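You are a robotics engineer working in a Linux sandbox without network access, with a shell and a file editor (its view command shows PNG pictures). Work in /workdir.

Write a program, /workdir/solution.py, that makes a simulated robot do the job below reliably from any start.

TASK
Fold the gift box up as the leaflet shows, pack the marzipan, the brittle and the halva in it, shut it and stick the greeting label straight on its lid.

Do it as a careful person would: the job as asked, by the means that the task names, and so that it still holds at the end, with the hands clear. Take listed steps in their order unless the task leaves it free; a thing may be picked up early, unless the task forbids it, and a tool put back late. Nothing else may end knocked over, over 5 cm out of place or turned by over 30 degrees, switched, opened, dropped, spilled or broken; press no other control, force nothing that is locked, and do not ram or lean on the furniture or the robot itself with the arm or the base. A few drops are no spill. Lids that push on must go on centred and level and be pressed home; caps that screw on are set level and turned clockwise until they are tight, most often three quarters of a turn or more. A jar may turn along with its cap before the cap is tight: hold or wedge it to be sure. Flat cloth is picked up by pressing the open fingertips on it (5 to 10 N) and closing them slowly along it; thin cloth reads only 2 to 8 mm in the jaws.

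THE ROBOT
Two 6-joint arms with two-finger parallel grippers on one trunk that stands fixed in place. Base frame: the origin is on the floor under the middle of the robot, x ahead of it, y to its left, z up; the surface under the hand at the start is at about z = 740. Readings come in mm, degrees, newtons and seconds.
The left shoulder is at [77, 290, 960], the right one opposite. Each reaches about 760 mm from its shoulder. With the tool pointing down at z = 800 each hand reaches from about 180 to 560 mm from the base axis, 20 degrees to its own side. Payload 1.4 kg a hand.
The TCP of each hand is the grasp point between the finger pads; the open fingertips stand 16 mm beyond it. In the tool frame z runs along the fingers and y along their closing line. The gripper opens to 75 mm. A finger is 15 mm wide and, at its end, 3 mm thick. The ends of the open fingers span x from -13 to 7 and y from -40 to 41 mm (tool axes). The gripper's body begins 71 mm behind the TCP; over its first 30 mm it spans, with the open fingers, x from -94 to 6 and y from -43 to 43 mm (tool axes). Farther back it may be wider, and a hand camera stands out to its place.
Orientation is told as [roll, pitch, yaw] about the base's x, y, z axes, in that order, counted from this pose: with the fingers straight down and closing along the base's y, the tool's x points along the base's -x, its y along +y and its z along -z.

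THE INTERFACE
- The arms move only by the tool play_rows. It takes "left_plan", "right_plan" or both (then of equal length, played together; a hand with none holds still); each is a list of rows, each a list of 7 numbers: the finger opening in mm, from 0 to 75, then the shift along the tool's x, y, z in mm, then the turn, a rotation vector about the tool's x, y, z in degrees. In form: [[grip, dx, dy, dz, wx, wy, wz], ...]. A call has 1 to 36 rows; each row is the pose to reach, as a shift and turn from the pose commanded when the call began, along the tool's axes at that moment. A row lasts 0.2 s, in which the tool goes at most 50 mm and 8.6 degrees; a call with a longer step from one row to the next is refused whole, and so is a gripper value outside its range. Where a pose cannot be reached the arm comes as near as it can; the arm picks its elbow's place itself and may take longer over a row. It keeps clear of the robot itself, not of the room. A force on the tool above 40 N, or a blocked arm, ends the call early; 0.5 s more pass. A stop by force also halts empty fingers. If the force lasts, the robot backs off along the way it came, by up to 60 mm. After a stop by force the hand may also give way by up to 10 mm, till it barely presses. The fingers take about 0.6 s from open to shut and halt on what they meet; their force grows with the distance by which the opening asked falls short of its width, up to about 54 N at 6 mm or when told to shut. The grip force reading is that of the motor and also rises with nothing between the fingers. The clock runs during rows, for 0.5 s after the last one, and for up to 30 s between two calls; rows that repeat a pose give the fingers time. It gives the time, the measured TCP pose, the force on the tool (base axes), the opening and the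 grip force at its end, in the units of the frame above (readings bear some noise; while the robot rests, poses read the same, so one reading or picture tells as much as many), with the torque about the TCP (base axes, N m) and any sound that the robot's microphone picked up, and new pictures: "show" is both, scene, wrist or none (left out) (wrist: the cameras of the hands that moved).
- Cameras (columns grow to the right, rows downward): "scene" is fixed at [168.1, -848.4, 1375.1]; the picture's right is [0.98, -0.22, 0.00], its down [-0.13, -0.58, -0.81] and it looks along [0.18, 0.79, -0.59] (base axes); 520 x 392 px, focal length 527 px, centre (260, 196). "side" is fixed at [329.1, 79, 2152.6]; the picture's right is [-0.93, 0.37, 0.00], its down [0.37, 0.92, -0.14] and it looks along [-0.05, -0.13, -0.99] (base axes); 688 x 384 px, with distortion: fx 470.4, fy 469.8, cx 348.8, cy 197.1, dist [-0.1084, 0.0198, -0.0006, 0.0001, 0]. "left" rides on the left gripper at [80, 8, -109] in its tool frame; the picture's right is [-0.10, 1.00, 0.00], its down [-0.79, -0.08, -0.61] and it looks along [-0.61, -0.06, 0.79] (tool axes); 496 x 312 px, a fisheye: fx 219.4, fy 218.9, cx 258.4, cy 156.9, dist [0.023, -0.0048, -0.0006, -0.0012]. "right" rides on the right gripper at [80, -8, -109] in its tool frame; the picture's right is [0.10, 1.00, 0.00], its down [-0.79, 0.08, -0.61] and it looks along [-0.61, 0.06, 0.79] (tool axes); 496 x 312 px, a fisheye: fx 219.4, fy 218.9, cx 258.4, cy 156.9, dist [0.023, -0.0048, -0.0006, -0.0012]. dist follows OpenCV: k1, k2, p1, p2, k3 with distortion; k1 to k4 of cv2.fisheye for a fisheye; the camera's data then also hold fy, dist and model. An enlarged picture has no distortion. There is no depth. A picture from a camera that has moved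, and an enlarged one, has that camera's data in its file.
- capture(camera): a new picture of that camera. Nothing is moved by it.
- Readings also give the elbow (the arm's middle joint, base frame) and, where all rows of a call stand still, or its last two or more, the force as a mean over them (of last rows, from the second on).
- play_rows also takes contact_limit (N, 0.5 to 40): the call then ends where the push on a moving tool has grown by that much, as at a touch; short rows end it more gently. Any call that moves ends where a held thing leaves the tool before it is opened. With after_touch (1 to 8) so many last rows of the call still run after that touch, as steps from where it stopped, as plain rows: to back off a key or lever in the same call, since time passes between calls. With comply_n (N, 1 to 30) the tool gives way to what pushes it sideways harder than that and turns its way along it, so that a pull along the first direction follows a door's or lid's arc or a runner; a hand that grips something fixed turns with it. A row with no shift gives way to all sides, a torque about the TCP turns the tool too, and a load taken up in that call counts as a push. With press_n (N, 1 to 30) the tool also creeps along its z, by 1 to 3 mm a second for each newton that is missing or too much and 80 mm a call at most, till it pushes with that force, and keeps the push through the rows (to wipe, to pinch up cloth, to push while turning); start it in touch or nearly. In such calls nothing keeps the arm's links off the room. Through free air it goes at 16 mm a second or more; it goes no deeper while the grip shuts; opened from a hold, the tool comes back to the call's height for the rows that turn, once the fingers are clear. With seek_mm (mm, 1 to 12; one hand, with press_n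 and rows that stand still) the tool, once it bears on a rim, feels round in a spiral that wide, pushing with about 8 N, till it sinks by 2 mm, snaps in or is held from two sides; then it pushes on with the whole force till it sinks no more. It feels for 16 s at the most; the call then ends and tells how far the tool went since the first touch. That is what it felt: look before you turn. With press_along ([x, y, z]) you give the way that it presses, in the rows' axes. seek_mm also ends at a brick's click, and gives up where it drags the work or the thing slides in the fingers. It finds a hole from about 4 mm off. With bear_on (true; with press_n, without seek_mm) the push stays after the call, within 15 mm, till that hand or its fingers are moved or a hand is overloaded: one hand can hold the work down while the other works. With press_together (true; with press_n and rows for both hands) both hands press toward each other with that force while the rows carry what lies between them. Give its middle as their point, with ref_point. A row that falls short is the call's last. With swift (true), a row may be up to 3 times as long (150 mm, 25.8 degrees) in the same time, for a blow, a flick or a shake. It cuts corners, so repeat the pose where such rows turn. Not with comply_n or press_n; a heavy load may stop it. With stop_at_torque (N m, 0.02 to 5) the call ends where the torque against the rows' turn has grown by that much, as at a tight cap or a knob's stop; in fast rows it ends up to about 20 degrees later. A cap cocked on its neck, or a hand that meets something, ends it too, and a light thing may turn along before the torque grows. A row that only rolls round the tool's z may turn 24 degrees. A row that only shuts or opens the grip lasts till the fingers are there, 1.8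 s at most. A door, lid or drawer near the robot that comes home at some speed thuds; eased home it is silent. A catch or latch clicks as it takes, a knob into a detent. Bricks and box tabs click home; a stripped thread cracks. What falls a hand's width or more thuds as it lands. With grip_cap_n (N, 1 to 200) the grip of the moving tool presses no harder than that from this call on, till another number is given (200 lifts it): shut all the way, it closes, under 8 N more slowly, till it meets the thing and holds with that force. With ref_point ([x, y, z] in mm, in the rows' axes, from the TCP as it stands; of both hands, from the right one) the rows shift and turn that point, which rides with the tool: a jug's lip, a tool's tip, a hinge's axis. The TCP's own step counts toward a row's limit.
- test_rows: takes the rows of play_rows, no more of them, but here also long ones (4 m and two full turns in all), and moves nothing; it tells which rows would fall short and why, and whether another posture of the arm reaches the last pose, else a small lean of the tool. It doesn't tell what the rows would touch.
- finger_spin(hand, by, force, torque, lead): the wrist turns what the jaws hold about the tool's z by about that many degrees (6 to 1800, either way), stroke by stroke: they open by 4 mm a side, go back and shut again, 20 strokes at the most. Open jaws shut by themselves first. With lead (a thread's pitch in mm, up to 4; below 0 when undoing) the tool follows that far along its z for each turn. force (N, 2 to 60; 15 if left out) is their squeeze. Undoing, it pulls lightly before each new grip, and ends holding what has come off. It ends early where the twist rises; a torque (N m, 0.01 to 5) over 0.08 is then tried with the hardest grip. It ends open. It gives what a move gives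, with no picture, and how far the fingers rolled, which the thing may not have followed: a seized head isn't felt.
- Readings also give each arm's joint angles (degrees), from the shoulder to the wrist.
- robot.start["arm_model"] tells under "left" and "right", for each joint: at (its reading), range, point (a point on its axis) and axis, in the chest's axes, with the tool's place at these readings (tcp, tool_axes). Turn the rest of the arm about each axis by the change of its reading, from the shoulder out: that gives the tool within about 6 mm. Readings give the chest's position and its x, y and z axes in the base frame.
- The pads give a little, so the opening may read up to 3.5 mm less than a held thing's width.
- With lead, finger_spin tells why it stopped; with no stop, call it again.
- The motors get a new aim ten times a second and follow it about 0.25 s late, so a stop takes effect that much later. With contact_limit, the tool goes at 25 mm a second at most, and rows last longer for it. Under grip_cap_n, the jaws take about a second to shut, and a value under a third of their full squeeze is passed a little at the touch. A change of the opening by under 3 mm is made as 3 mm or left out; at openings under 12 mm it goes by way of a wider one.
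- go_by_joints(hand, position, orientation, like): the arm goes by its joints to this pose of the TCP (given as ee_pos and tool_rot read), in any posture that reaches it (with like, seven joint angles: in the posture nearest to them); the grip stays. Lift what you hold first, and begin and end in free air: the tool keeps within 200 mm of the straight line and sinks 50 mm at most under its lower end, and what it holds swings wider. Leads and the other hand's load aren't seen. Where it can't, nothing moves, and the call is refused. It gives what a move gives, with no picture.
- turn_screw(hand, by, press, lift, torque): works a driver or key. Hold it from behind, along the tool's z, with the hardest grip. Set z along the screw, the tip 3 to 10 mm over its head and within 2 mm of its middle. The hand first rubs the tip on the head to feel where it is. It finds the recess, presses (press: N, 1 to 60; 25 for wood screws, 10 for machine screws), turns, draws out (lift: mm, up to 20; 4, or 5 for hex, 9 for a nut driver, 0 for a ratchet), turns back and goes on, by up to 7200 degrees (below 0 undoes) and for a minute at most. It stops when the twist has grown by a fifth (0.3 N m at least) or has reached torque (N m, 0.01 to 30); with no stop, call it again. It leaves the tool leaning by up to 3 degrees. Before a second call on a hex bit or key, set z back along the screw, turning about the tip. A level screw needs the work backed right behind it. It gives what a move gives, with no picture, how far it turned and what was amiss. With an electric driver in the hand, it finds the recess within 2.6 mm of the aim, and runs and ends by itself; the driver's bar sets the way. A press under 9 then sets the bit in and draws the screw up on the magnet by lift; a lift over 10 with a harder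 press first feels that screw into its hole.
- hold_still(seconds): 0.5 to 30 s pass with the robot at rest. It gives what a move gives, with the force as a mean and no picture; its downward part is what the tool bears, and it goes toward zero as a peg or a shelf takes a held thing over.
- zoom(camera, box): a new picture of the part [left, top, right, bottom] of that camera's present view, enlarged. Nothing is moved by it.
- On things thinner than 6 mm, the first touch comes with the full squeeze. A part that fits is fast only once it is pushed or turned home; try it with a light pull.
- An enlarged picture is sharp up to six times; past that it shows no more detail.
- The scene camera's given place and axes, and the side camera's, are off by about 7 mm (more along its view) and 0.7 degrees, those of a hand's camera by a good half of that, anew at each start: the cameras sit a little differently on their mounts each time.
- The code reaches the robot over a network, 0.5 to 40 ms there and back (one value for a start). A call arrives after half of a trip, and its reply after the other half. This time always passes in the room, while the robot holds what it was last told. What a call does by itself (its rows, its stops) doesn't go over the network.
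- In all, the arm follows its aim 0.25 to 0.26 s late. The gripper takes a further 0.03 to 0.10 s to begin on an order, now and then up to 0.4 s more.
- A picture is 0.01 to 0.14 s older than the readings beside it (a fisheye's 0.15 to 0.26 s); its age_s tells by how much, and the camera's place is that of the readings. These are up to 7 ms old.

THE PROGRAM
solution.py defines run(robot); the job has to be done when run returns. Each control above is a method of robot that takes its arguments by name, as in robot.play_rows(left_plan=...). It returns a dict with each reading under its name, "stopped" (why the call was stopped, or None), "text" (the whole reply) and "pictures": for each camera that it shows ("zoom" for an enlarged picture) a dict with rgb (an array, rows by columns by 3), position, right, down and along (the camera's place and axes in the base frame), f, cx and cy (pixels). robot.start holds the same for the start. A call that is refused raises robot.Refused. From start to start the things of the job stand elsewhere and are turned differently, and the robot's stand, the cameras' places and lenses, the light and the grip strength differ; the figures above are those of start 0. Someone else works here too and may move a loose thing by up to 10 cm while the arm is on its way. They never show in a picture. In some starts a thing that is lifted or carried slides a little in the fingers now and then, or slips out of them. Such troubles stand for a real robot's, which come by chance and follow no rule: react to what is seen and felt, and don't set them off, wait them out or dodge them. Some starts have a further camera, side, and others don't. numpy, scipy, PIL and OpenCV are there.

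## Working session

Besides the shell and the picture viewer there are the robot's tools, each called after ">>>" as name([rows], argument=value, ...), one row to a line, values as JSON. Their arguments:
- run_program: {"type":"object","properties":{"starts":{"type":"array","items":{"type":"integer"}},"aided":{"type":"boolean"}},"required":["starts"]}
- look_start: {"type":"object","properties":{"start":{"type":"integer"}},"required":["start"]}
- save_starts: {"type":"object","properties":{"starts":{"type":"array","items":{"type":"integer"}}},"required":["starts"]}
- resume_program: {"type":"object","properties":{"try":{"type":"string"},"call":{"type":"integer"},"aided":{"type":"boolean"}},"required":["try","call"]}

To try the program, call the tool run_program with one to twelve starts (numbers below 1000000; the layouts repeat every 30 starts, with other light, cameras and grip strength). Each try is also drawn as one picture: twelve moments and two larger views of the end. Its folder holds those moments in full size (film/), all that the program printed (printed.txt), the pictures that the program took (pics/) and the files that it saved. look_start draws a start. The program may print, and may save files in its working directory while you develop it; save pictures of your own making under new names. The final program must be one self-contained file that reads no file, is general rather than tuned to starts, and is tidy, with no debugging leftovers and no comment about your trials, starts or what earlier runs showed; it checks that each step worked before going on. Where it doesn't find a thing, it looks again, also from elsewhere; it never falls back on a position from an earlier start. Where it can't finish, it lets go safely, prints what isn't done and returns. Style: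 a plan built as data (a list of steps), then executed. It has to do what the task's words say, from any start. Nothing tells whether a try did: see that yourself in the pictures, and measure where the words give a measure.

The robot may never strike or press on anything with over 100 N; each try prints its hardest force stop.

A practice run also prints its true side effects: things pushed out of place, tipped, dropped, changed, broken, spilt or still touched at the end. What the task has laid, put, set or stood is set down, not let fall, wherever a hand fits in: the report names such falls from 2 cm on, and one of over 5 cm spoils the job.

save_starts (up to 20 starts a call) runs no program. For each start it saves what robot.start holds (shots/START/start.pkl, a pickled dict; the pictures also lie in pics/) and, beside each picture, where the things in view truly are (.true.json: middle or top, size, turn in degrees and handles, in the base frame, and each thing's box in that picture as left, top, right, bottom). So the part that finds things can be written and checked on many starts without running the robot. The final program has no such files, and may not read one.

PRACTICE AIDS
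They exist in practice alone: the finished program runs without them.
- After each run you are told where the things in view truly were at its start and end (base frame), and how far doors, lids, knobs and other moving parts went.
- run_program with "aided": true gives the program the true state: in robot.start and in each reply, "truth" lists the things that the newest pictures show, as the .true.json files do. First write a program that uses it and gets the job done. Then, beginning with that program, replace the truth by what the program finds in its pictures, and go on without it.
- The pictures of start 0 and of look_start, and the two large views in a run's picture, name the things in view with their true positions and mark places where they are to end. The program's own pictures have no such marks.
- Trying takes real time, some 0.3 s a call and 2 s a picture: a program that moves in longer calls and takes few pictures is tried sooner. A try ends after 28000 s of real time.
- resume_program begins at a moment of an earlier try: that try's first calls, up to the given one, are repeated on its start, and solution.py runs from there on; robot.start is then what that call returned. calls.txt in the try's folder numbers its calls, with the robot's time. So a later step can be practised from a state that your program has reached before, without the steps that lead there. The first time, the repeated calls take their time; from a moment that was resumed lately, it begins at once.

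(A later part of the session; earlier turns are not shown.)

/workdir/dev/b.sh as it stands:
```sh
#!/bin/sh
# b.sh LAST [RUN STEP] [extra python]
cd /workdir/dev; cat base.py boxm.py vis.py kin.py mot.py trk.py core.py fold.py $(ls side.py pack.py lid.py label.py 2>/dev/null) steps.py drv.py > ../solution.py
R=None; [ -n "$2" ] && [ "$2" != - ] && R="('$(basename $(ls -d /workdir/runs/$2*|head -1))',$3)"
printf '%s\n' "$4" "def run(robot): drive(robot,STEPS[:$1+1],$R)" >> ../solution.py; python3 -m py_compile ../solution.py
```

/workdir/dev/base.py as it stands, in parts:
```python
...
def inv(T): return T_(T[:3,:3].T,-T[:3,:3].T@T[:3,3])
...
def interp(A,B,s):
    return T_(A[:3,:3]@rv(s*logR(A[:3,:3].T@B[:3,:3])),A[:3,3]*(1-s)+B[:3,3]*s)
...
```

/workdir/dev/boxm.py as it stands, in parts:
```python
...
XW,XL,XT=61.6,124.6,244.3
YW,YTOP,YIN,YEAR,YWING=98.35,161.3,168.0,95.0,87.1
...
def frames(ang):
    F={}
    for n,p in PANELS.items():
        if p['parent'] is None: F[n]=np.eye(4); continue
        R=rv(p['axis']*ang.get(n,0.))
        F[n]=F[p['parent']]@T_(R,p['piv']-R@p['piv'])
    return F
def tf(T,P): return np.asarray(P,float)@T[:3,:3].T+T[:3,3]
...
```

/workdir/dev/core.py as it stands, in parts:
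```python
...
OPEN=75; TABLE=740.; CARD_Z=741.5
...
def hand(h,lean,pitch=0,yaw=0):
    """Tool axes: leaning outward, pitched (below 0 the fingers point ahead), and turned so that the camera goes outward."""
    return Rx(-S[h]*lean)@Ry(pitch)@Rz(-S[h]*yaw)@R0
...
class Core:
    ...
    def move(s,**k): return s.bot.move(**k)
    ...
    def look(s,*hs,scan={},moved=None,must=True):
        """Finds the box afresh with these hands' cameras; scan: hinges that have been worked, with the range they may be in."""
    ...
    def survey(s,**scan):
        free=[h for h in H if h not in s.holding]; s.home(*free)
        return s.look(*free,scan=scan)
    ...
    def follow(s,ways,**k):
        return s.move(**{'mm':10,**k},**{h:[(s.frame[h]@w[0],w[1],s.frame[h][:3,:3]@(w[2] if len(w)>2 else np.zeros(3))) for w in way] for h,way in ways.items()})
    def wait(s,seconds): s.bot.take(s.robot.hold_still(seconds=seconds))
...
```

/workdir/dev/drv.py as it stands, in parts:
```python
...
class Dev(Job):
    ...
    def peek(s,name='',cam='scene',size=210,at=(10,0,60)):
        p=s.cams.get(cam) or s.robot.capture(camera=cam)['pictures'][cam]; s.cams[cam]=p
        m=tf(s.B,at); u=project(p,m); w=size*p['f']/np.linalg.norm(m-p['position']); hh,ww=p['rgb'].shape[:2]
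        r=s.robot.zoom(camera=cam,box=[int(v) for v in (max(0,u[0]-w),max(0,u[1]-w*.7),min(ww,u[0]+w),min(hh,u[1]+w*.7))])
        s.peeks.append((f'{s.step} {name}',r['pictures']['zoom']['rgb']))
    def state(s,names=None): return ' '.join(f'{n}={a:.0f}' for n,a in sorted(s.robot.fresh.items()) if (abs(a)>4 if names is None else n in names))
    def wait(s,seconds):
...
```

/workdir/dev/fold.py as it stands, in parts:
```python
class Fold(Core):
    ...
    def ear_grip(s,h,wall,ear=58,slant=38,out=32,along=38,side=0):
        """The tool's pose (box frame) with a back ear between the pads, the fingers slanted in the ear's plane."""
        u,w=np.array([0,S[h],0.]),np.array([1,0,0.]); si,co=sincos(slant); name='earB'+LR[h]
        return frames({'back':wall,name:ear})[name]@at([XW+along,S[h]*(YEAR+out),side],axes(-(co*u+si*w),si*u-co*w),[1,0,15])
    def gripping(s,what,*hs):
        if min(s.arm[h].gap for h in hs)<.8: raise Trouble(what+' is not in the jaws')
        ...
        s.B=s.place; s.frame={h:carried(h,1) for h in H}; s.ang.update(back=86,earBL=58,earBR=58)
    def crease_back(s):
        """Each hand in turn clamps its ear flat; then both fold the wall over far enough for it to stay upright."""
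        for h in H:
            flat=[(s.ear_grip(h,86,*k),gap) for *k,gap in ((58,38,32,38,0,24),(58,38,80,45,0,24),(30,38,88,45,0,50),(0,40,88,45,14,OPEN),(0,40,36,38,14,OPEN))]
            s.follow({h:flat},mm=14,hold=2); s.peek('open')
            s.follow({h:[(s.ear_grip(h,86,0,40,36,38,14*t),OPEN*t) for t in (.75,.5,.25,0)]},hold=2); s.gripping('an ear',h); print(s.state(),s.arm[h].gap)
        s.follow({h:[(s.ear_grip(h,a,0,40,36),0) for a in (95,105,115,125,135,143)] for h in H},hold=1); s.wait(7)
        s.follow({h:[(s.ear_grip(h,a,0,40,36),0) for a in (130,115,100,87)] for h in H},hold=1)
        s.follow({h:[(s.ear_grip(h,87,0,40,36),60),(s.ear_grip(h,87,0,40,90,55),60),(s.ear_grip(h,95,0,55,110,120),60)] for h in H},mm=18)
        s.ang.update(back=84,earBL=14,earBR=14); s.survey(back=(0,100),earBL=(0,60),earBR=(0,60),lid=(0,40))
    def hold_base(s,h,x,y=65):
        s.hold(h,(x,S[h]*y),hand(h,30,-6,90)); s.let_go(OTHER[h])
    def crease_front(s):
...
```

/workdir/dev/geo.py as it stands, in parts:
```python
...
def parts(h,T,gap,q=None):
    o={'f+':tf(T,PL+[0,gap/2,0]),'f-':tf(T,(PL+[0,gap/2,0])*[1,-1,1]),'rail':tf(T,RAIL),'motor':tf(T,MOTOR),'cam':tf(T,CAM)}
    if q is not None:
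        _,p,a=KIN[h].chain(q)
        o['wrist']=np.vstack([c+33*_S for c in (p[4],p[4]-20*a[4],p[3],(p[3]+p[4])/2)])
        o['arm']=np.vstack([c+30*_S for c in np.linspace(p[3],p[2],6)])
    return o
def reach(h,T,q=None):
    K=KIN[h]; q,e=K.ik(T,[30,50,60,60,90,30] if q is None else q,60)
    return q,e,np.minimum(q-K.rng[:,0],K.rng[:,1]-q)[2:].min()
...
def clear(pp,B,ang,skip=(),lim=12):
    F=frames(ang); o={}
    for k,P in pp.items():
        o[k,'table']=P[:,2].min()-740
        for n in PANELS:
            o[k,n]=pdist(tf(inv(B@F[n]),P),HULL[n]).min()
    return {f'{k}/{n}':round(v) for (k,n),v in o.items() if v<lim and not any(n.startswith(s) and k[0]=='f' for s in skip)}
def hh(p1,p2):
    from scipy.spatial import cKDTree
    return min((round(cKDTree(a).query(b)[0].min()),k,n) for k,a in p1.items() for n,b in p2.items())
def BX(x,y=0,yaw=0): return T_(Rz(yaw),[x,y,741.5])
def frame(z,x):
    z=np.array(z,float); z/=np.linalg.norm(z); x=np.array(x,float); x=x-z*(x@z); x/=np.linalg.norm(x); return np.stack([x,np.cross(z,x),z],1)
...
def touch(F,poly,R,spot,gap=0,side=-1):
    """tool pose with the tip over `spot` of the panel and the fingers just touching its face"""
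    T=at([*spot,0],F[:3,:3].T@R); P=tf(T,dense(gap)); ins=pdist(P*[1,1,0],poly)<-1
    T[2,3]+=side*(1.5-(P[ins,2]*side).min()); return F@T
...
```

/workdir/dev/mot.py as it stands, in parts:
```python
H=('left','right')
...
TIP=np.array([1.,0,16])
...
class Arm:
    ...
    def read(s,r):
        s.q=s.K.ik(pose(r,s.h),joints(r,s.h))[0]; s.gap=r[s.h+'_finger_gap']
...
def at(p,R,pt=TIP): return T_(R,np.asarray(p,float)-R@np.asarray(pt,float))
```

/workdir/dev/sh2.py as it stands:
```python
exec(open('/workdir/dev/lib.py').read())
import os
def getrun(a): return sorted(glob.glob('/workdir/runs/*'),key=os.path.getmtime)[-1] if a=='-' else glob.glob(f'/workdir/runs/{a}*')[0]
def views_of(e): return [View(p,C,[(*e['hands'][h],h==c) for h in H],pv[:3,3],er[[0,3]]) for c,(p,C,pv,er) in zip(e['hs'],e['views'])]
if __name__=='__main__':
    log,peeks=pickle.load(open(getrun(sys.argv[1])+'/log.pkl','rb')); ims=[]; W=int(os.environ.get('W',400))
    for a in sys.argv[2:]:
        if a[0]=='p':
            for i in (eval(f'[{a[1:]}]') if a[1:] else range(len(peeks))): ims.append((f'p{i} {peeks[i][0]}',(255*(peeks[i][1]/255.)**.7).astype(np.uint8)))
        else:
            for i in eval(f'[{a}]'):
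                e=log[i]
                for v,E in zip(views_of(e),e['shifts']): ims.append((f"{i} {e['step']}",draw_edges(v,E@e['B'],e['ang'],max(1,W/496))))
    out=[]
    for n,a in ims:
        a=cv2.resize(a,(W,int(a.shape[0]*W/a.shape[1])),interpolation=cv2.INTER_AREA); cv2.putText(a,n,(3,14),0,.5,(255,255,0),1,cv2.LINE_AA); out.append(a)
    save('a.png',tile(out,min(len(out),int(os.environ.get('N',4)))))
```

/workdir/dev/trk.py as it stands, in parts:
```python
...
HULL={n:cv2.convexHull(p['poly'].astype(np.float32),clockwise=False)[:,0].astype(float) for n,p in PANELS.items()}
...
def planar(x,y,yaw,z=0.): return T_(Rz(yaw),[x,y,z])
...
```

View /workdir/v/a.png

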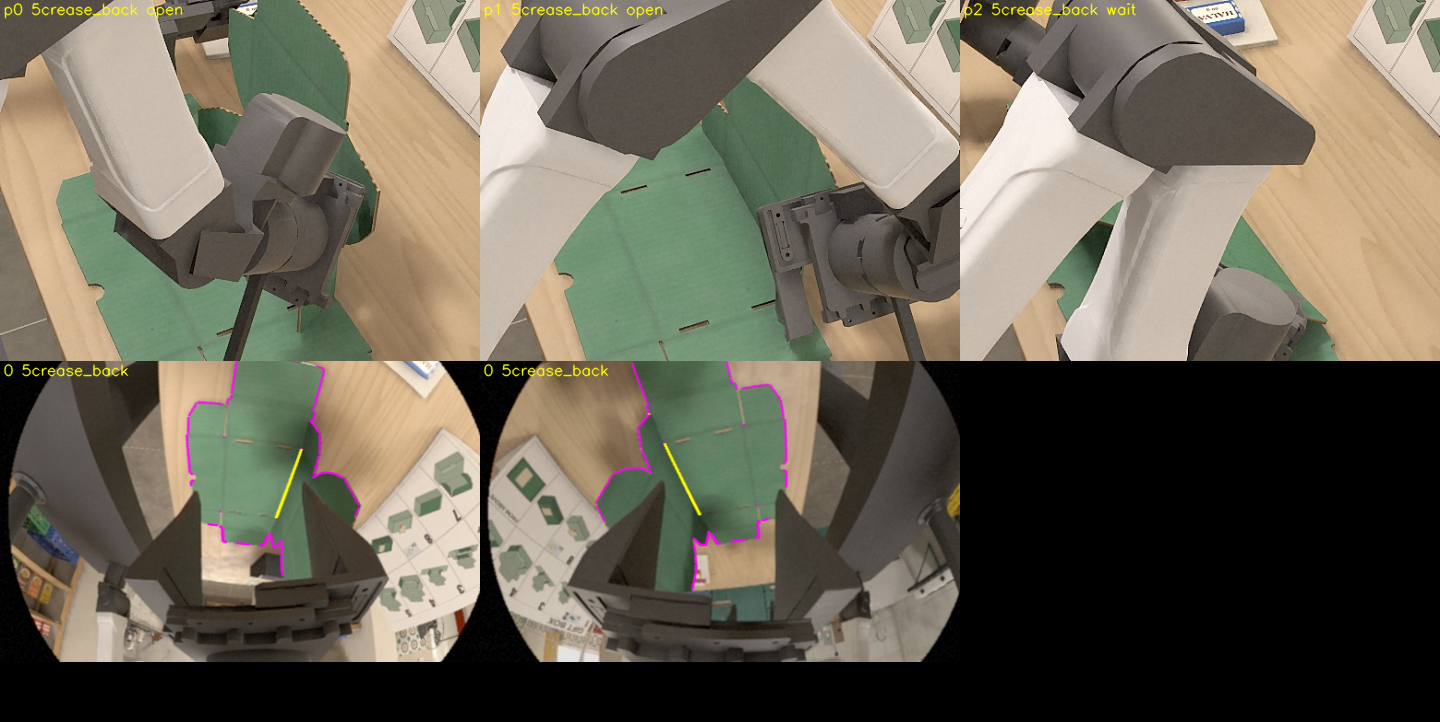

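```bash
cd /workdir; cat > /tmp/t1.py <<'E'
exec(open('/workdir/dev/geo.py').read())
S=SG
print(KIN['left'].rng.T)
def eg(h,wall,ear,slant,out,along,fl=-1):
    u,w=np.array([0,S[h],0.]),np.array([1,0,0.]); si,co=np.sin(np.radians(slant)),np.cos(np.radians(slant)); e='earB'+h[0].upper()
    return frames({'back':wall,e:ear})[e]@at([XW+along,S[h]*(YEAR+out),0],frame(-(co*u+si*w),fl*(si*u-co*w)),[1,0,15])
for bx,by in ((395,0),(395,60),(395,-90)):
  B=BX(bx,by); print('box',bx,by)
  for slant,out,along in ((60,30,42),):
    for wall in (55,70,86,115,140):
        for h in H if by else H[:1]:
            T=B@eg(h,wall,0,slant,out,along); q,e,m=reach(h,T,[10,40,100,20,60,100]); pp=parts(h,T,3,q); P=np.vstack(list(pp.values())); far=np.abs(P[:,1]-by)>255
            print(h,slant,wall,q.round(),round(e),round(m),clear(pp,B,{'back':wall},('ear',),16),P[far,2].min().round() if far.any() else '')
E
python3 /tmp/t1.py
```

```text
[[-148.  -88.    2.  -88.    2. -118.]
 [ 173.  118.  175.   88.  178.  118.]]
box 395 0
left 60 55 [ 5. 83. 28. 88. 57. 96.] 157 0 {'cam/tuck': 14} 787.0
left 60 70 [ 6. 62. 67. 68. 58. 96.] 0 20 {'cam/tuck': 14} 807.0
left 60 86 [ 6. 46. 95. 40. 60. 97.] 0 21 {'cam/tuck': 14} 824.0
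left 60 115 [  8.  32. 131. -12.  64.  98.] 0 20 {'cam/tuck': 14} 801.0
left 60 140 [ 10.  43. 149. -66.  68.  97.] 0 21 {'rail/table': 10, 'rail/innerL': 14, 'cam/tuck': 14} 763.0
box 395 60
left 60 55 [-2. 87. 19. 88. 61. 89.] 163 0 {'cam/tuck': 14} 787.0
right 60 55 [ 12.  87.  20.  88.  54. 103.] 106 0 {'cam/tuck': 14} 787.0
left 60 70 [-2. 63. 66. 73. 61. 88.] 0 15 {'cam/tuck': 14} 807.0
right 60 70 [ 13.  62.  65.  65.  56. 105.] 0 13 {'cam/tuck': 14} 807.0
left 60 86 [-2. 47. 93. 45. 60. 88.] 0 30 {'cam/tuck': 14} 824.0
right 60 86 [ 14.  47.  93.  36.  60. 107.] 0 11 {'cam/tuck': 14} 824.0
left 60 115 [ -3.  32. 130.  -6.  59.  87.] 0 31 {'cam/tuck': 14} 801.0
right 60 115 [ 18.  34. 128. -15.  69. 108.] 0 10 {'cam/tuck': 14} 801.0
left 60 140 [ -3.  42. 150. -60.  58.  88.] 0 25 {'rail/table': 10, 'rail/innerL': 14, 'cam/tuck': 14} 763.0
right 60 140 [ 22.  44. 146. -65.  78. 104.] 0 14 {'rail/table': 10, 'rail/innerR': 14, 'cam/tuck': 14} 763.0
box 395 -90
left 60 55 [ 15.  92.  11.  88.  52. 106.] 22 0 {'cam/tuck': 14} 787.0
right 60 55 [-5. 86. 21. 88. 63. 87.] 173 0 {'cam/tuck': 14} 787.0
left 60 70 [ 17.  64.  63.  64.  56. 109.] 0 9 {'cam/tuck': 14} 807.0
right 60 70 [-6. 64. 64. 75. 62. 84.] 0 13 {'cam/tuck': 14} 807.0
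left 60 86 [ 18.  48.  91.  34.  60. 111.] 0 7 {'cam/tuck': 14} 824.0
right 60 86 [-6. 48. 91. 48. 61. 83.] 0 35 {'cam/tuck': 14} 824.0
left 60 115 [ 23.  35. 126. -15.  71. 112.] 0 6 {'cam/tuck': 14} 801.0
right 60 115 [ -8.  33. 128.  -1.  57.  81.] 0 37 {'cam/tuck': 14} 801.0
left 60 140 [ 27.  45. 143. -63.  82. 107.] 0 11 {'rail/table': 10, 'rail/innerL': 14, 'cam/tuck': 14} 763.0
right 60 140 [-10.  41. 148. -55.  53.  82.] 0 27 {'rail/table': 10, 'rail/innerR': 14, 'cam/tuck': 14} 763.0
```

```bash
cd /workdir; python3 - <<'E'
t=open('dev/fold.py').read()
a=t.index("    def crease_back"); b=t.index("    def hold_base")
new='''    def crease_back(s):
        """Each hand in turn clamps its ear flat; then both fold the wall over far enough for it to stay upright."""
        def flat(h,wall,out=33,along=40,side=0): return s.ear_grip(h,wall,0,62,out,along,side)@planar(0,0,180)
        for h in H:
            clear=[s.ear_grip(h,86),s.ear_grip(h,86,out=78,along=60),frames({})['base']@at([10,S[h]*165,95],hand(h,30,-10,-10)),flat(h,86,75,85,18)]
            s.follow({h:list(zip(clear,(24,24,50,OPEN)))+[(flat(h,86,62,55,18),OPEN),(flat(h,86,side=16),OPEN)]},mm=14,deg=7,hold=1); s.peek('open')
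            s.follow({h:[(flat(h,86,side=16*t),OPEN*t) for t in (.75,.5,.25,0)]},hold=3); s.gripping('an ear',h); print(s.state(),s.arm[h].gap)
        s.follow({h:[(flat(h,a),0) for a in (95,105,115,125,135,141)] for h in H},hold=1); s.wait(7)
        s.follow({h:[(flat(h,a),0) for a in (130,115,100,87)] for h in H},hold=1)
        s.follow({h:[(flat(h,87),60),(flat(h,87),60),(flat(h,87,70,80),60),(at([10,S[h]*190,140],hand(h,25,-10,-10)),OPEN)] for h in H},mm=18,deg=7)
        s.ang.update(back=84,earBL=10,earBR=10); s.survey(back=(0,100),earBL=(0,60),earBR=(0,60),lid=(0,40))
'''
open('dev/fold.py','w').write(t[:a]+new+t[b:])
E
dev/b.sh 5 038 4; cat > /tmp/t2.py <<'E'
import pickle
for e in pickle.load(open('/workdir/runs/038_start7/log.pkl','rb'))[0]: print({k:round(v) for k,v in e['ang'].items() if abs(v)>2},e['true'])
E
python3 /tmp/t2.py
```

```text
{'back': 79, 'earBL': 6, 'earBR': 3} {'wingL': 0.8, 'wingR': 0.1, 'earBL': 6.2, 'topL': 0.8, 'innerL': 0.1, 'earBR': 3.3, 'topR': 1.2, 'outerL': 0.6, 'outerR': -0.0, 'innerR': 1.2}
```

>>> resume_program(try="038_start7", call=41, aided=true)

```text
start 7: the program ran to its end; ended at 86 s after 7 calls; force stops 0; side effects: eid box left back ear is still touched; picture: runs/039_start7/film.png
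truly, at the start (base frame, mm): gift box middle [317.0, -31.0, 741.0], turned -97.0 degrees; marzipan middle [570.0, 432.0, 757.0], turned 165.0 degrees; gift box inside top [321.0, -31.0, 743.0], turned -97.0 degrees; brittle middle [555.0, 351.0, 756.0], turned 169.0 degrees; halva middle [539.0, 271.0, 757.0], turned 173.0 degrees; greeting label middle [469.0, -362.0, 815.0], turned -106.0 degrees; gift box front wall middle [225.0, -19.0, 741.0], turned to 0.0 degrees (shut 90.0, open 0.0); gift box right front ear middle [211.0, -140.0, 741.0], turned to -0.0 degrees (shut 90.0, open 0.0); gift box right outer wall middle [301.0, -160.0, 741.0], turned to 0.0 degrees (shut 90.0, open 0.0); gift box right wall top middle [296.0, -194.0, 741.0], turned to 0.0 degrees (shut 90.0, open 0.0); gift box back wall middle [410.0, -43.0, 741.0], turned to -0.0 degrees (shut 90.0, open 0.0); gift box right back ear middle [393.0, -164.0, 741.0], turned to 0.0 degrees (shut 90.0, open 0.0); gift box left front ear middle [242.0, 102.0, 741.0], turned to -0.0 degrees (shut 90.0, open 0.0); gift box right inner wall middle [292.0, -228.0, 741.0], turned to 0.0 degrees (shut 90.0, open 0.0); gift box left outer wall middle [334.0, 98.0, 741.0], turned to 0.0 degrees (shut 90.0, open 0.0); gift box left wall top middle [339.0, 133.0, 741.0], turned to 0.0 degrees (shut 90.0, open 0.0)
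truly, at the end (base frame, mm): gift box middle [367.0, -35.0, 742.0], turned -93.0 degrees; marzipan middle [570.0, 432.0, 757.0], turned 165.0 degrees; gift box inside top [371.0, -35.0, 744.0], turned -93.0 degrees; brittle middle [555.0, 351.0, 756.0], turned 169.0 degrees; halva middle [539.0, 271.0, 757.0], turned 173.0 degrees; greeting label middle [469.0, -362.0, 815.0], turned -106.0 degrees; gift box left back ear middle [436.0, 85.0, 772.0], turned to 2.7 degrees (shut 90.0, open 0.0); gift box right back ear middle [411.0, -155.0, 774.0], turned to 32.1 degrees (shut 90.0, open 0.0); gift box right lid wing middle [435.0, -148.0, 866.0], turned to -1.5 degrees (shut 90.0, open 0.0); gift box left lid wing middle [445.0, 73.0, 865.0], turned to 0.1 degrees (shut 90.0, open 0.0); gift box left outer wall middle [373.0, 95.0, 742.0], turned to 0.3 degrees (shut 90.0, open 0.0); gift box left wall top middle [375.0, 130.0, 742.0], turned to 0.0 degrees (shut 90.0, open 0.0); gift box right outer wall middle [361.0, -164.0, 743.0], turned to -0.0 degrees (shut 90.0, open 0.0); gift box left inner wall middle [376.0, 164.0, 742.0], turned to 0.0 degrees (shut 90.0, open 0.0); gift box right wall top middle [360.0, -199.0, 743.0], turned to -0.0 degrees (shut 90.0, open 0.0); gift box right inner wall middle [358.0, -234.0, 743.0], turned to -0.0 degrees (shut 90.0, open 0.0)
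truly, parts that move: gift box front wall turns from 90 (shut) to 0 (open) degrees: 0 at the start, 0 to 0 on the way, 0 at the end; gift box right front ear turns from 90 (shut) to 0 (open) degrees: -0 at the start, -0 to -0 on the way, -0 at the end; gift box right outer wall turns from 90 (shut) to 0 (open) degrees: 0 at the start, 0 to 0.1 on the way, -0 at the end; gift box right wall top turns from 90 (shut) to 0 (open) degrees: 0 at the start, 0 to 0 on the way, -0 at the end; gift box back wall turns from 90 (shut) to 0 (open) degrees: -0 at the start, -0 to 48.9 on the way, 47.8 at the end; gift box right back ear turns from 90 (shut) to 0 (open) degrees: 0 at the start, 0 to 59.3 on the way, 32.1 at the end; gift box left front ear turns from 90 (shut) to 0 (open) degrees: -0 at the start, -0 to -0 on the way, -0 at the end; gift box right inner wall turns from 90 (shut) to 0 (open) degrees: 0 at the start, 0 to 0 on the way, -0 at the end
earBR=58 2.0
TROUBLE 5crease_back an ear is not in the jaws
```

```bash
cd /workdir; ls runs/039_start7/ runs/039_start7/pics | head -30; tail -n 8 runs/039_start7/calls.txt | cut -c1-200; W=480 N=3 python3 dev/sh2.py - p
```

```text
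runs/039_start7/:
calls.txt
film
film.png
log.pkl
pics
printed.txt
solution.py

runs/039_start7/pics:
056_zoom.json
056_zoom.png
060_zoom.json
060_zoom.png
062_zoom.json
062_zoom.png
41 67.6 s play_rows
42 74.8 s play_rows
43 74.8 s zoom
44 76.8 s play_rows
45 84.0 s play_rows
46 84.0 s zoom
47 86.0 s play_rows
48 86.0 s zoom
```

View /workdir/runs/039_start7/film.png

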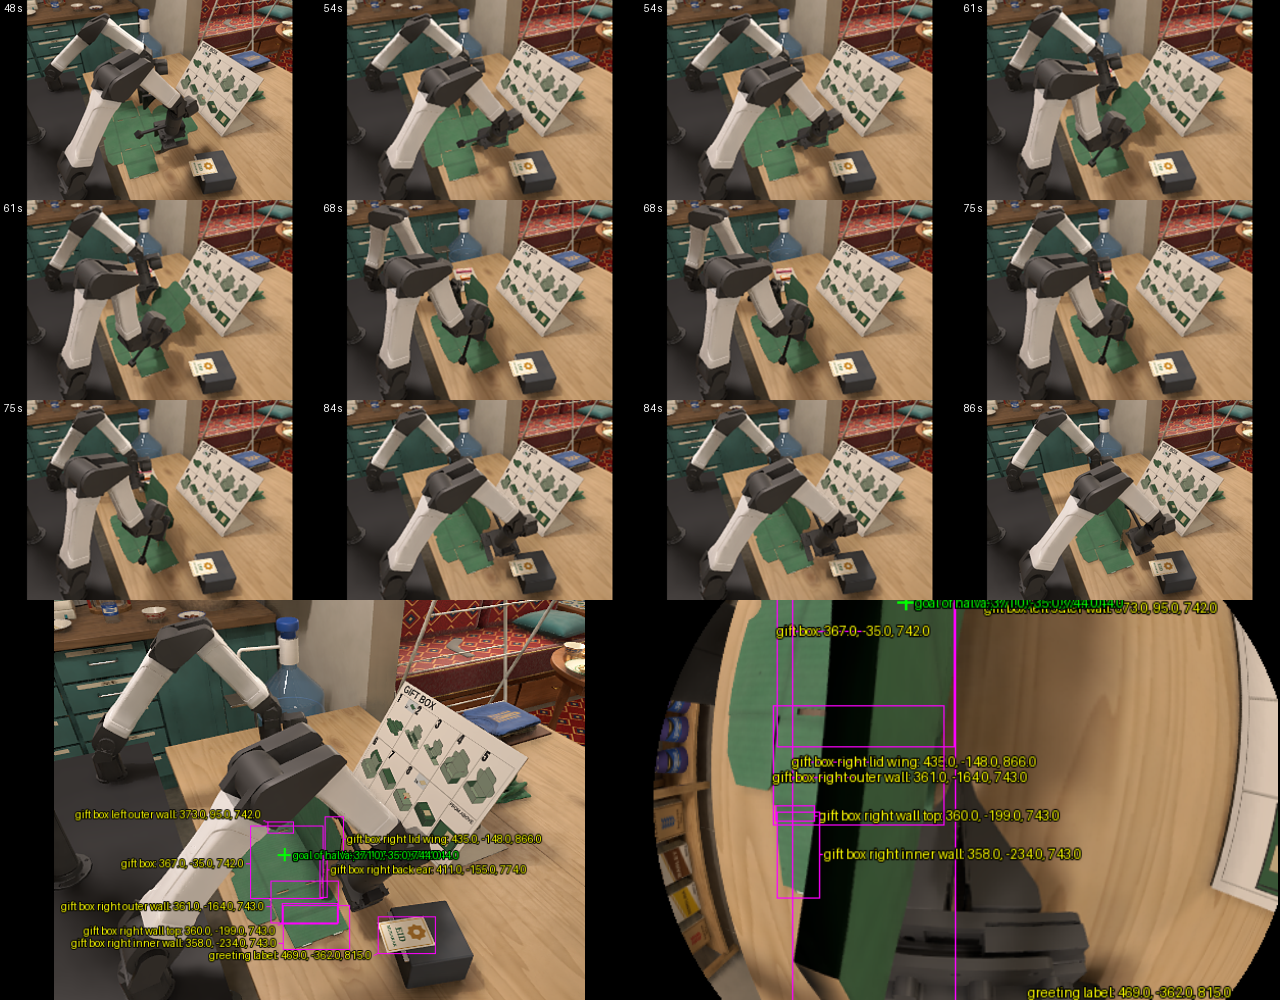

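```bash
cd /workdir; python3 - <<'E'
t=open('dev/fold.py').read()
a=t.index("    def crease_back"); b=t.index("    def hold_base")
new='''    def crease_back(s):
        """Each hand in turn clamps its ear flat; then both fold the wall over far enough for it to stay upright."""
        def flat(h,wall,out=33,along=40,side=0): return s.ear_grip(h,wall,0,62,out,along,side)@planar(0,0,180)
        def aside(h,z=110): return at([0,S[h]*180,z],hand(h,28,-10,-10))
        for h in H:
            ear='earB'+LR[h]; s.holding={OTHER[h]}
            s.follow({h:[(s.ear_grip(h,86),26),(s.ear_grip(h,86),26),(s.ear_grip(h,86,out=78,along=60),26),(aside(h),OPEN)]},mm=20,deg=7,hold=3)
            s.ang[ear]=36; s.look(h,scan={'back':(60,100),ear:(15,60)},moved=(15,15,5)); wall=s.ang['back']; s.ang[ear]=0
            s.follow({h:[(flat(h,wall,75,85,18),OPEN),(flat(h,wall,62,55,18),OPEN),(flat(h,wall,side=16),OPEN)]},mm=14,deg=7,hold=1)
            s.follow({h:[(flat(h,wall,side=16*t),OPEN*t) for t in (.75,.5,.25,0)]},hold=3); s.gripping('an ear',h); print(wall,s.state(),s.arm[h].gap)
        way=inv(s.B)@s.place; start=s.frame; s.holding=set()
        s.move(mm=10,**{h:[(start[h]@interp(np.eye(4),way,t)@flat(h,wall+(100-wall)*t),0) for t in (.25,.5,.75,1)] for h in H})
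        s.B=s.place; s.frame={h:start[h]@way for h in H}
        s.follow({h:[(flat(h,a),0) for a in (110,120,130,141)] for h in H},hold=1); s.wait(7)
        s.follow({h:[(flat(h,a),0) for a in (130,115,100,87)] for h in H},hold=1)
        s.follow({h:[(flat(h,87),60),(flat(h,87),60),(flat(h,87,70,80),60),(aside(h,140),OPEN)] for h in H},mm=18,deg=7)
        s.ang.update(back=84,earBL=8,earBR=8); s.survey(back=(0,100),earBL=(0,60),earBR=(0,60),lid=(0,40))
'''
open('dev/fold.py','w').write(t[:a]+new+t[b:])
t=open('dev/drv.py').read()
t=t.replace("    def state(s,names=None): return","    def state(s,names=None): return ' '.join(f'{n}={a:.0f}' for n,a in s.ang.items() if abs(a)>9 and n not in s.robot.fresh).upper()+' '+")
open('dev/drv.py','w').write(t)
E
dev/b.sh 6 038 4 VERBOSE=1
```

```text
(no output)
```

>>> resume_program(try="038_start7", call=41, aided=true)

```text
start 7: the program ran to its end; ended at 133 s after 28 calls; force stops 0; side effects: eid box is still touched; picture: runs/040_start7/film.png
truly, at the start (base frame, mm): gift box middle [317.0, -31.0, 741.0], turned -97.0 degrees; marzipan middle [570.0, 432.0, 757.0], turned 165.0 degrees; gift box inside top [321.0, -31.0, 743.0], turned -97.0 degrees; brittle middle [555.0, 351.0, 756.0], turned 169.0 degrees; halva middle [539.0, 271.0, 757.0], turned 173.0 degrees; greeting label middle [469.0, -362.0, 815.0], turned -106.0 degrees; gift box front wall middle [225.0, -19.0, 741.0], turned to 0.0 degrees (shut 90.0, open 0.0); gift box right front ear middle [211.0, -140.0, 741.0], turned to -0.0 degrees (shut 90.0, open 0.0); gift box right outer wall middle [301.0, -160.0, 741.0], turned to 0.0 degrees (shut 90.0, open 0.0); gift box right wall top middle [296.0, -194.0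, 741.0], turned to 0.0 degrees (shut 90.0, open 0.0); gift box back wall middle [410.0, -43.0, 741.0], turned to -0.0 degrees (shut 90.0, open 0.0); gift box right back ear middle [393.0, -164.0, 741.0], turned to 0.0 degrees (shut 90.0, open 0.0); gift box left front ear middle [242.0, 102.0, 741.0], turned to -0.0 degrees (shut 90.0, open 0.0); gift box right inner wall middle [292.0, -228.0, 741.0], turned to 0.0 degrees (shut 90.0, open 0.0); gift box left outer wall middle [334.0, 98.0, 741.0], turned to 0.0 degrees (shut 90.0, open 0.0); gift box left wall top middle [339.0, 133.0, 741.0], turned to 0.0 degrees (shut 90.0, open 0.0)
truly, at the end (base frame, mm): gift box middle [388.0, -34.0, 741.0], turned -87.0 degrees; marzipan middle [570.0, 432.0, 757.0], turned 165.0 degrees; gift box inside top [392.0, -33.0, 743.0], turned -87.0 degrees; brittle middle [555.0, 351.0, 756.0], turned 169.0 degrees; halva middle [539.0, 271.0, 757.0], turned 173.0 degrees; greeting label middle [469.0, -362.0, 815.0], turned -106.0 degrees; gift box left outer wall middle [380.0, 96.0, 742.0], turned to 0.5 degrees (shut 90.0, open 0.0); gift box left back ear middle [445.0, 92.0, 772.0], turned to 9.0 degrees (shut 90.0, open 0.0); gift box front wall middle [295.0, -39.0, 742.0], turned to 0.4 degrees (shut 90.0, open 0.0); gift box left wall top middle [378.0, 131.0, 742.0], turned to 1.2 degrees (shut 90.0, open 0.0); gift box right front ear middle [303.0, -161.0, 742.0], turned to 0.8 degrees (shut 90.0, open 0.0); gift box back wall middle [457.0, -30.0, 772.0], turned to 76.3 degrees (shut 90.0, open 0.0); gift box left front ear middle [289.0, 83.0, 742.0], turned to 0.9 degrees (shut 90.0, open 0.0); gift box left inner wall middle [376.0, 165.0, 743.0], turned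 to 0.1 degrees (shut 90.0, open 0.0); gift box left lid wing middle [473.0, 82.0, 862.0], turned to 0.1 degrees (shut 90.0, open 0.0); gift box right outer wall middle [395.0, -163.0, 742.0], turned to 0.0 degrees (shut 90.0, open 0.0)
truly, parts that move: gift box front wall turns from 90 (shut) to 0 (open) degrees: 0 at the start, 0 to 1.2 on the way, 0.4 at the end; gift box right front ear turns from 90 (shut) to 0 (open) degrees: -0 at the start, -0 to 0.8 on the way, 0.8 at the end; gift box right outer wall turns from 90 (shut) to 0 (open) degrees: 0 at the start, -0.9 to 0.4 on the way, 0 at the end; gift box right wall top turns from 90 (shut) to 0 (open) degrees: 0 at the start, 0 to 0.2 on the way, 0.2 at the end; gift box back wall turns from 90 (shut) to 0 (open) degrees: -0 at the start, -0 to 86.6 on the way, 76.3 at the end; gift box right back ear turns from 90 (shut) to 0 (open) degrees: 0 at the start, -1.1 to 58.6 on the way, 8.9 at the end; gift box left front ear turns from 90 (shut) to 0 (open) degrees: -0 at the start, -0 to 0.9 on the way, 0.9 at the end; gift box right inner wall turns from 90 (shut) to 0 (open) degrees: 0 at the start, 0 to 0.2 on the way, 0.2 at the end
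  look#0 l 426 0.96 d7,-3,-1 -0,-0,-1
85.11473066168946 BACK=85 earBR=59 2.0
  look#1 r 402 0.94 d8,-2,-1 -0,0,6
84.93881759550575 BACK=85  2.0
   held BACK=85  e-3,2,5 e-4,-3,-1
  look#2 lr 870 0.96 d7,-3,-0 -1,0,2 1,-0,2
5 crease_back @ 58 382,-32,0,0 BACK=77 earBL=9 earBR=9
  look#3 l 290 0.88 d6,-6,-0 -0,-0,3
  look#4 r 210 0.96 d6,-4,-0 1,4,2
  look#5 r 197 0.96 d3,-3,-1 2,-0,2
TROUBLE 6crease_front the front wall did not lift
```

```bash
cd /workdir; W=480 N=3 python3 dev/sh2.py - 3,4,5 p; cat runs/040_start7/calls.txt | tail -n 13 | tr '\n' ';'; ls runs/040_start7/film
```

```text
57 112.1 s capture;58 112.1 s capture;59 115.4 s play_rows;60 115.4 s capture;61 117.9 s play_rows;62 120.5 s play_rows;63 120.5 s capture;64 122.6 s play_rows;65 124.3 s play_rows;66 130.5 s play_rows;67 132.6 s play_rows;68 132.7 s capture;69 133.0 s zoom;00_65s.png
01_72s.png
02_78s.png
03_87s.png
04_93s.png
05_101s.png
06_101s.png
07_108s.png
08_115s.png
09_123s.png
10_130s.png
11_133s.png
```

View /workdir/v/a.png

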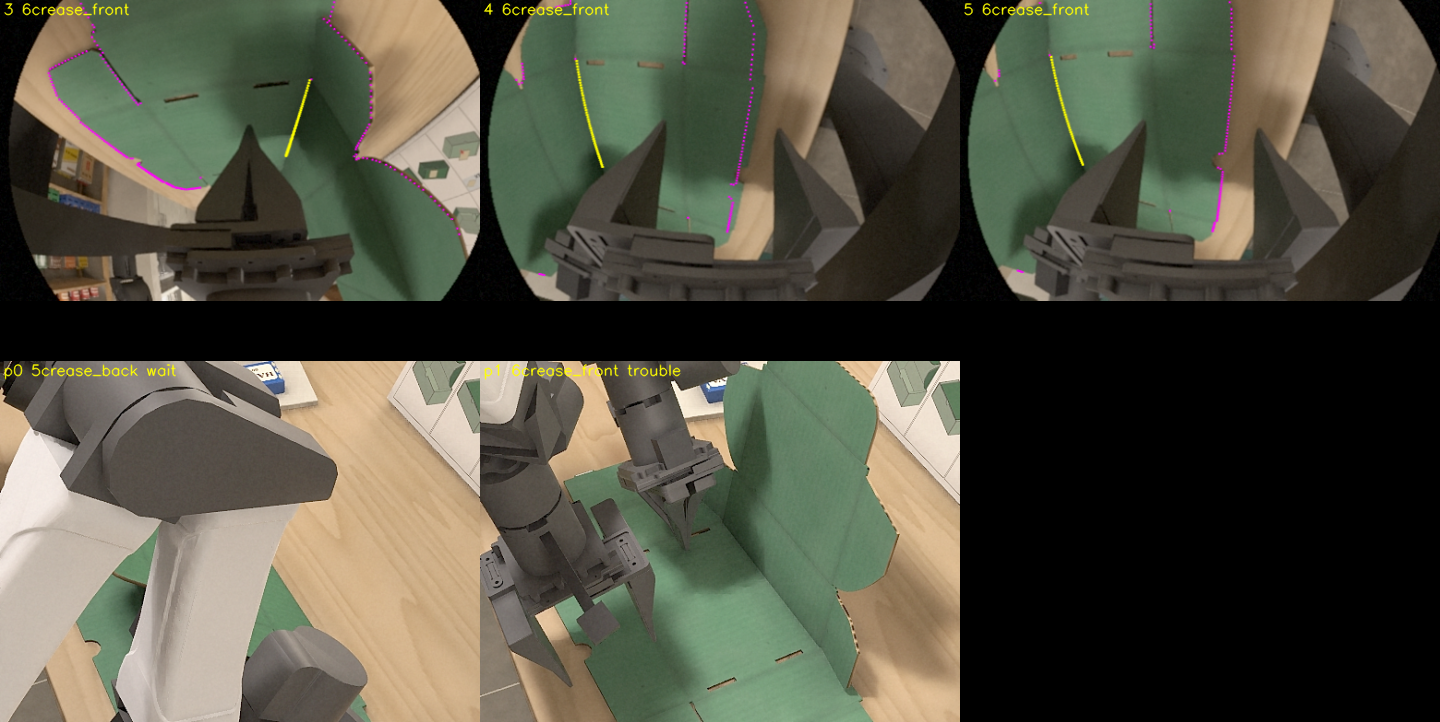

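```bash
cd /workdir; cat > /tmp/t1.py <<'E'
exec(open('/workdir/dev/geo.py').read())
for bx,by in ((395,0),(395,70),(395,-90)):
  B=BX(bx,by); print('box',bx,by); A={'back':80}
  Th=B@at([22,5,1.5],hand('left',38,-4,90)); q,e,m=reach('left',Th); ph=parts('left',Th,0,q); print(q.round(),round(e),round(m),clear(ph,B,A,('base',)))
  T=B@at([-124,-24,-1.5],hand('right',0,-14,90),[1,37.5,15]); q,e,m=reach('right',T); pp=parts('right',T,75,q); print('prise',q.round(),round(e),round(m),hh(ph,pp))
  for a,lean,pitch in ((40,12,-25),(90,28,-14),(115,35,-10),(143,38,-8)):
    ang={**A,'front':a}; F=frames(ang)['front']; T=B@touch(F,HULL['front'],hand('right',lean,pitch,90),(-XW-48,-32)); q,e,m=reach('right',T); pp=parts('right',T,0,q)
    print(a,q.round(),round(e),round(m),hh(ph,pp),clear(pp,B,ang,('front',)),clear(ph,B,ang,('base',)))
E
python3 /tmp/t1.py
```

```text
box 395 0
[ 32.  42. 107.   5.  61. -49.] 0 59 {'f+/table': 1, 'f-/table': 1}
prise [ 58.  38. 108.  27. 102. -33.] 0 61 (26, 'rail', 'f-')
40 [ 61.  25. 130.   2. 106. -29.] 0 45 (75, 'rail', 'rail') {} {'f+/table': 1, 'f-/table': 1}
90 [ 45.  19. 131.   1.  81. -39.] 0 44 (26, 'rail', 'rail') {} {'f+/table': 1, 'f-/table': 1}
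115 [ 38.  21. 129.  -1.  70. -43.] 0 46 (19, 'rail', 'f-') {} {'f+/table': 1, 'f-/table': 1, 'rail/front': 8}
143 [ 34.  26. 126.  -2.  65. -46.] 0 49 (2, 'rail', 'f-') {} {'f+/table': 1, 'f-/table': 1, 'f-/front': 10}
box 395 70
[ 23.  37. 115.   7.  58. -59.] 0 56 {'f+/table': 1, 'f-/table': 1}
prise [ 62.  49.  87.  37. 102. -28.] 0 51 (26, 'rail', 'f-')
40 [ 67.  35. 113.  11. 108. -24.] 0 62 (75, 'rail', 'rail') {} {'f+/table': 1, 'f-/table': 1}
90 [ 53.  27. 117.   5.  85. -33.] 0 58 (26, 'rail', 'rail') {} {'f+/table': 1, 'f-/table': 1}
115 [ 47.  29. 117.   1.  75. -36.] 0 58 (19, 'rail', 'f-') {} {'f+/table': 1, 'f-/table': 1, 'rail/front': 8}
143 [ 43.  33. 115.  -1.  69. -38.] 0 60 (2, 'rail', 'f-') {} {'f+/table': 1, 'f-/table': 1, 'f-/front': 10}
box 395 -90
[ 42.  50.  90.   9.  66. -40.] 0 64 {'f+/table': 1, 'f-/table': 1}
prise [ 49.  27. 128.  15. 100. -42.] 0 47 (26, 'rail', 'f-')
40 [ 51.  13. 150.  -8. 102. -39.] 0 25 (75, 'rail', 'rail') {} {'f+/table': 1, 'f-/table': 1}
90 [ 31.   9. 143.   1.  75. -52.] 0 32 (26, 'rail', 'rail') {} {'f+/table': 1, 'f-/table': 1}
115 [ 23.  14. 139.   2.  63. -57.] 0 36 (19, 'rail', 'f-') {} {'f+/table': 1, 'f-/table': 1, 'rail/front': 8}
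143 [ 20.  20. 134.   2.  58. -61.] 0 41 (2, 'rail', 'f-') {} {'f+/table': 1, 'f-/table': 1, 'f-/front': 10}
```

```bash
cd /workdir; cat > /tmp/t1.py <<'E'
exec(open('/workdir/dev/geo.py').read())
for bx,by in ((395,-30),):
  B=BX(bx,by); print('box',bx,by); A={'back':84}
  Th=B@at([22,10,1.5],hand('left',40,-2,90)); q,e,m=reach('left',Th); ph=parts('left',Th,16,q); print(q.round(),round(e),round(m),clear(ph,B,A,('base',),20))
  for a,lean,pitch,yaw in ((90,30,-20,80),(90,35,-25,70),(115,38,-20,60),(143,40,-12,45),(143,40,-15,20),(143,45,-15,60),(143,40,-15,0)):
    ang={**A,'front':a}; F=frames(ang)['front']; T=B@touch(F,HULL['front'],hand('right',lean,pitch,yaw),(-XW-48,-30)); q,e,m=reach('right',T); pp=parts('right',T,0,q)
    print(a,lean,pitch,yaw,q.round(),round(e),round(m),hh(ph,pp),clear(pp,B,ang,('front',),20),tf(inv(B@F)@T,TIP))
E
python3 /tmp/t1.py
```

```text
box 395 -30
[ 34.  44. 102.   7.  59. -48.] 0 57 {'f+/table': 1, 'f+/back': 14, 'f+/lid': 16, 'f-/table': 0, 'rail/back': 4, 'rail/lid': 5, 'rail/wingL': 8, 'wrist/lid': 3, 'wrist/tuck': 2, 'wrist/wingL': 10}
90 30 -20 80 [ 42.  14. 140.  -9.  83. -31.] 0 35 (36, 'rail', 'rail') {} [-109.6  -30.    -4.8]
90 35 -25 70 [ 41.  13. 146. -21.  83. -19.] 0 29 (40, 'rail', 'f-') {} [-109.6  -30.    -5.2]
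115 38 -20 60 [ 33.  17. 140. -16.  72. -14.] 0 35 (15, 'rail', 'f+') {} [-109.6  -30.    -3.9]
143 40 -12 45 [ 26.  27. 128.  -7.  62.  -7.] 0 47 (9, 'f-', 'f+') {} [-109.6  -30.    -3. ]
143 40 -15 20 [ 23.  28. 130. -11.  62.  17.] 0 45 (33, 'f+', 'f+') {'rail/wingR': 18} [-109.6  -30.    -3.7]
143 45 -15 60 [ 26.  25. 135. -18.  60. -17.] 0 40 (16, 'f-', 'f-') {} [-109.6  -30.    -4.1]
143 40 -15 0 [ 21.  29. 131. -12.  61.  35.] 0 44 (40, 'f-', 'rail') {} [-109.6  -30.    -4.4]
```

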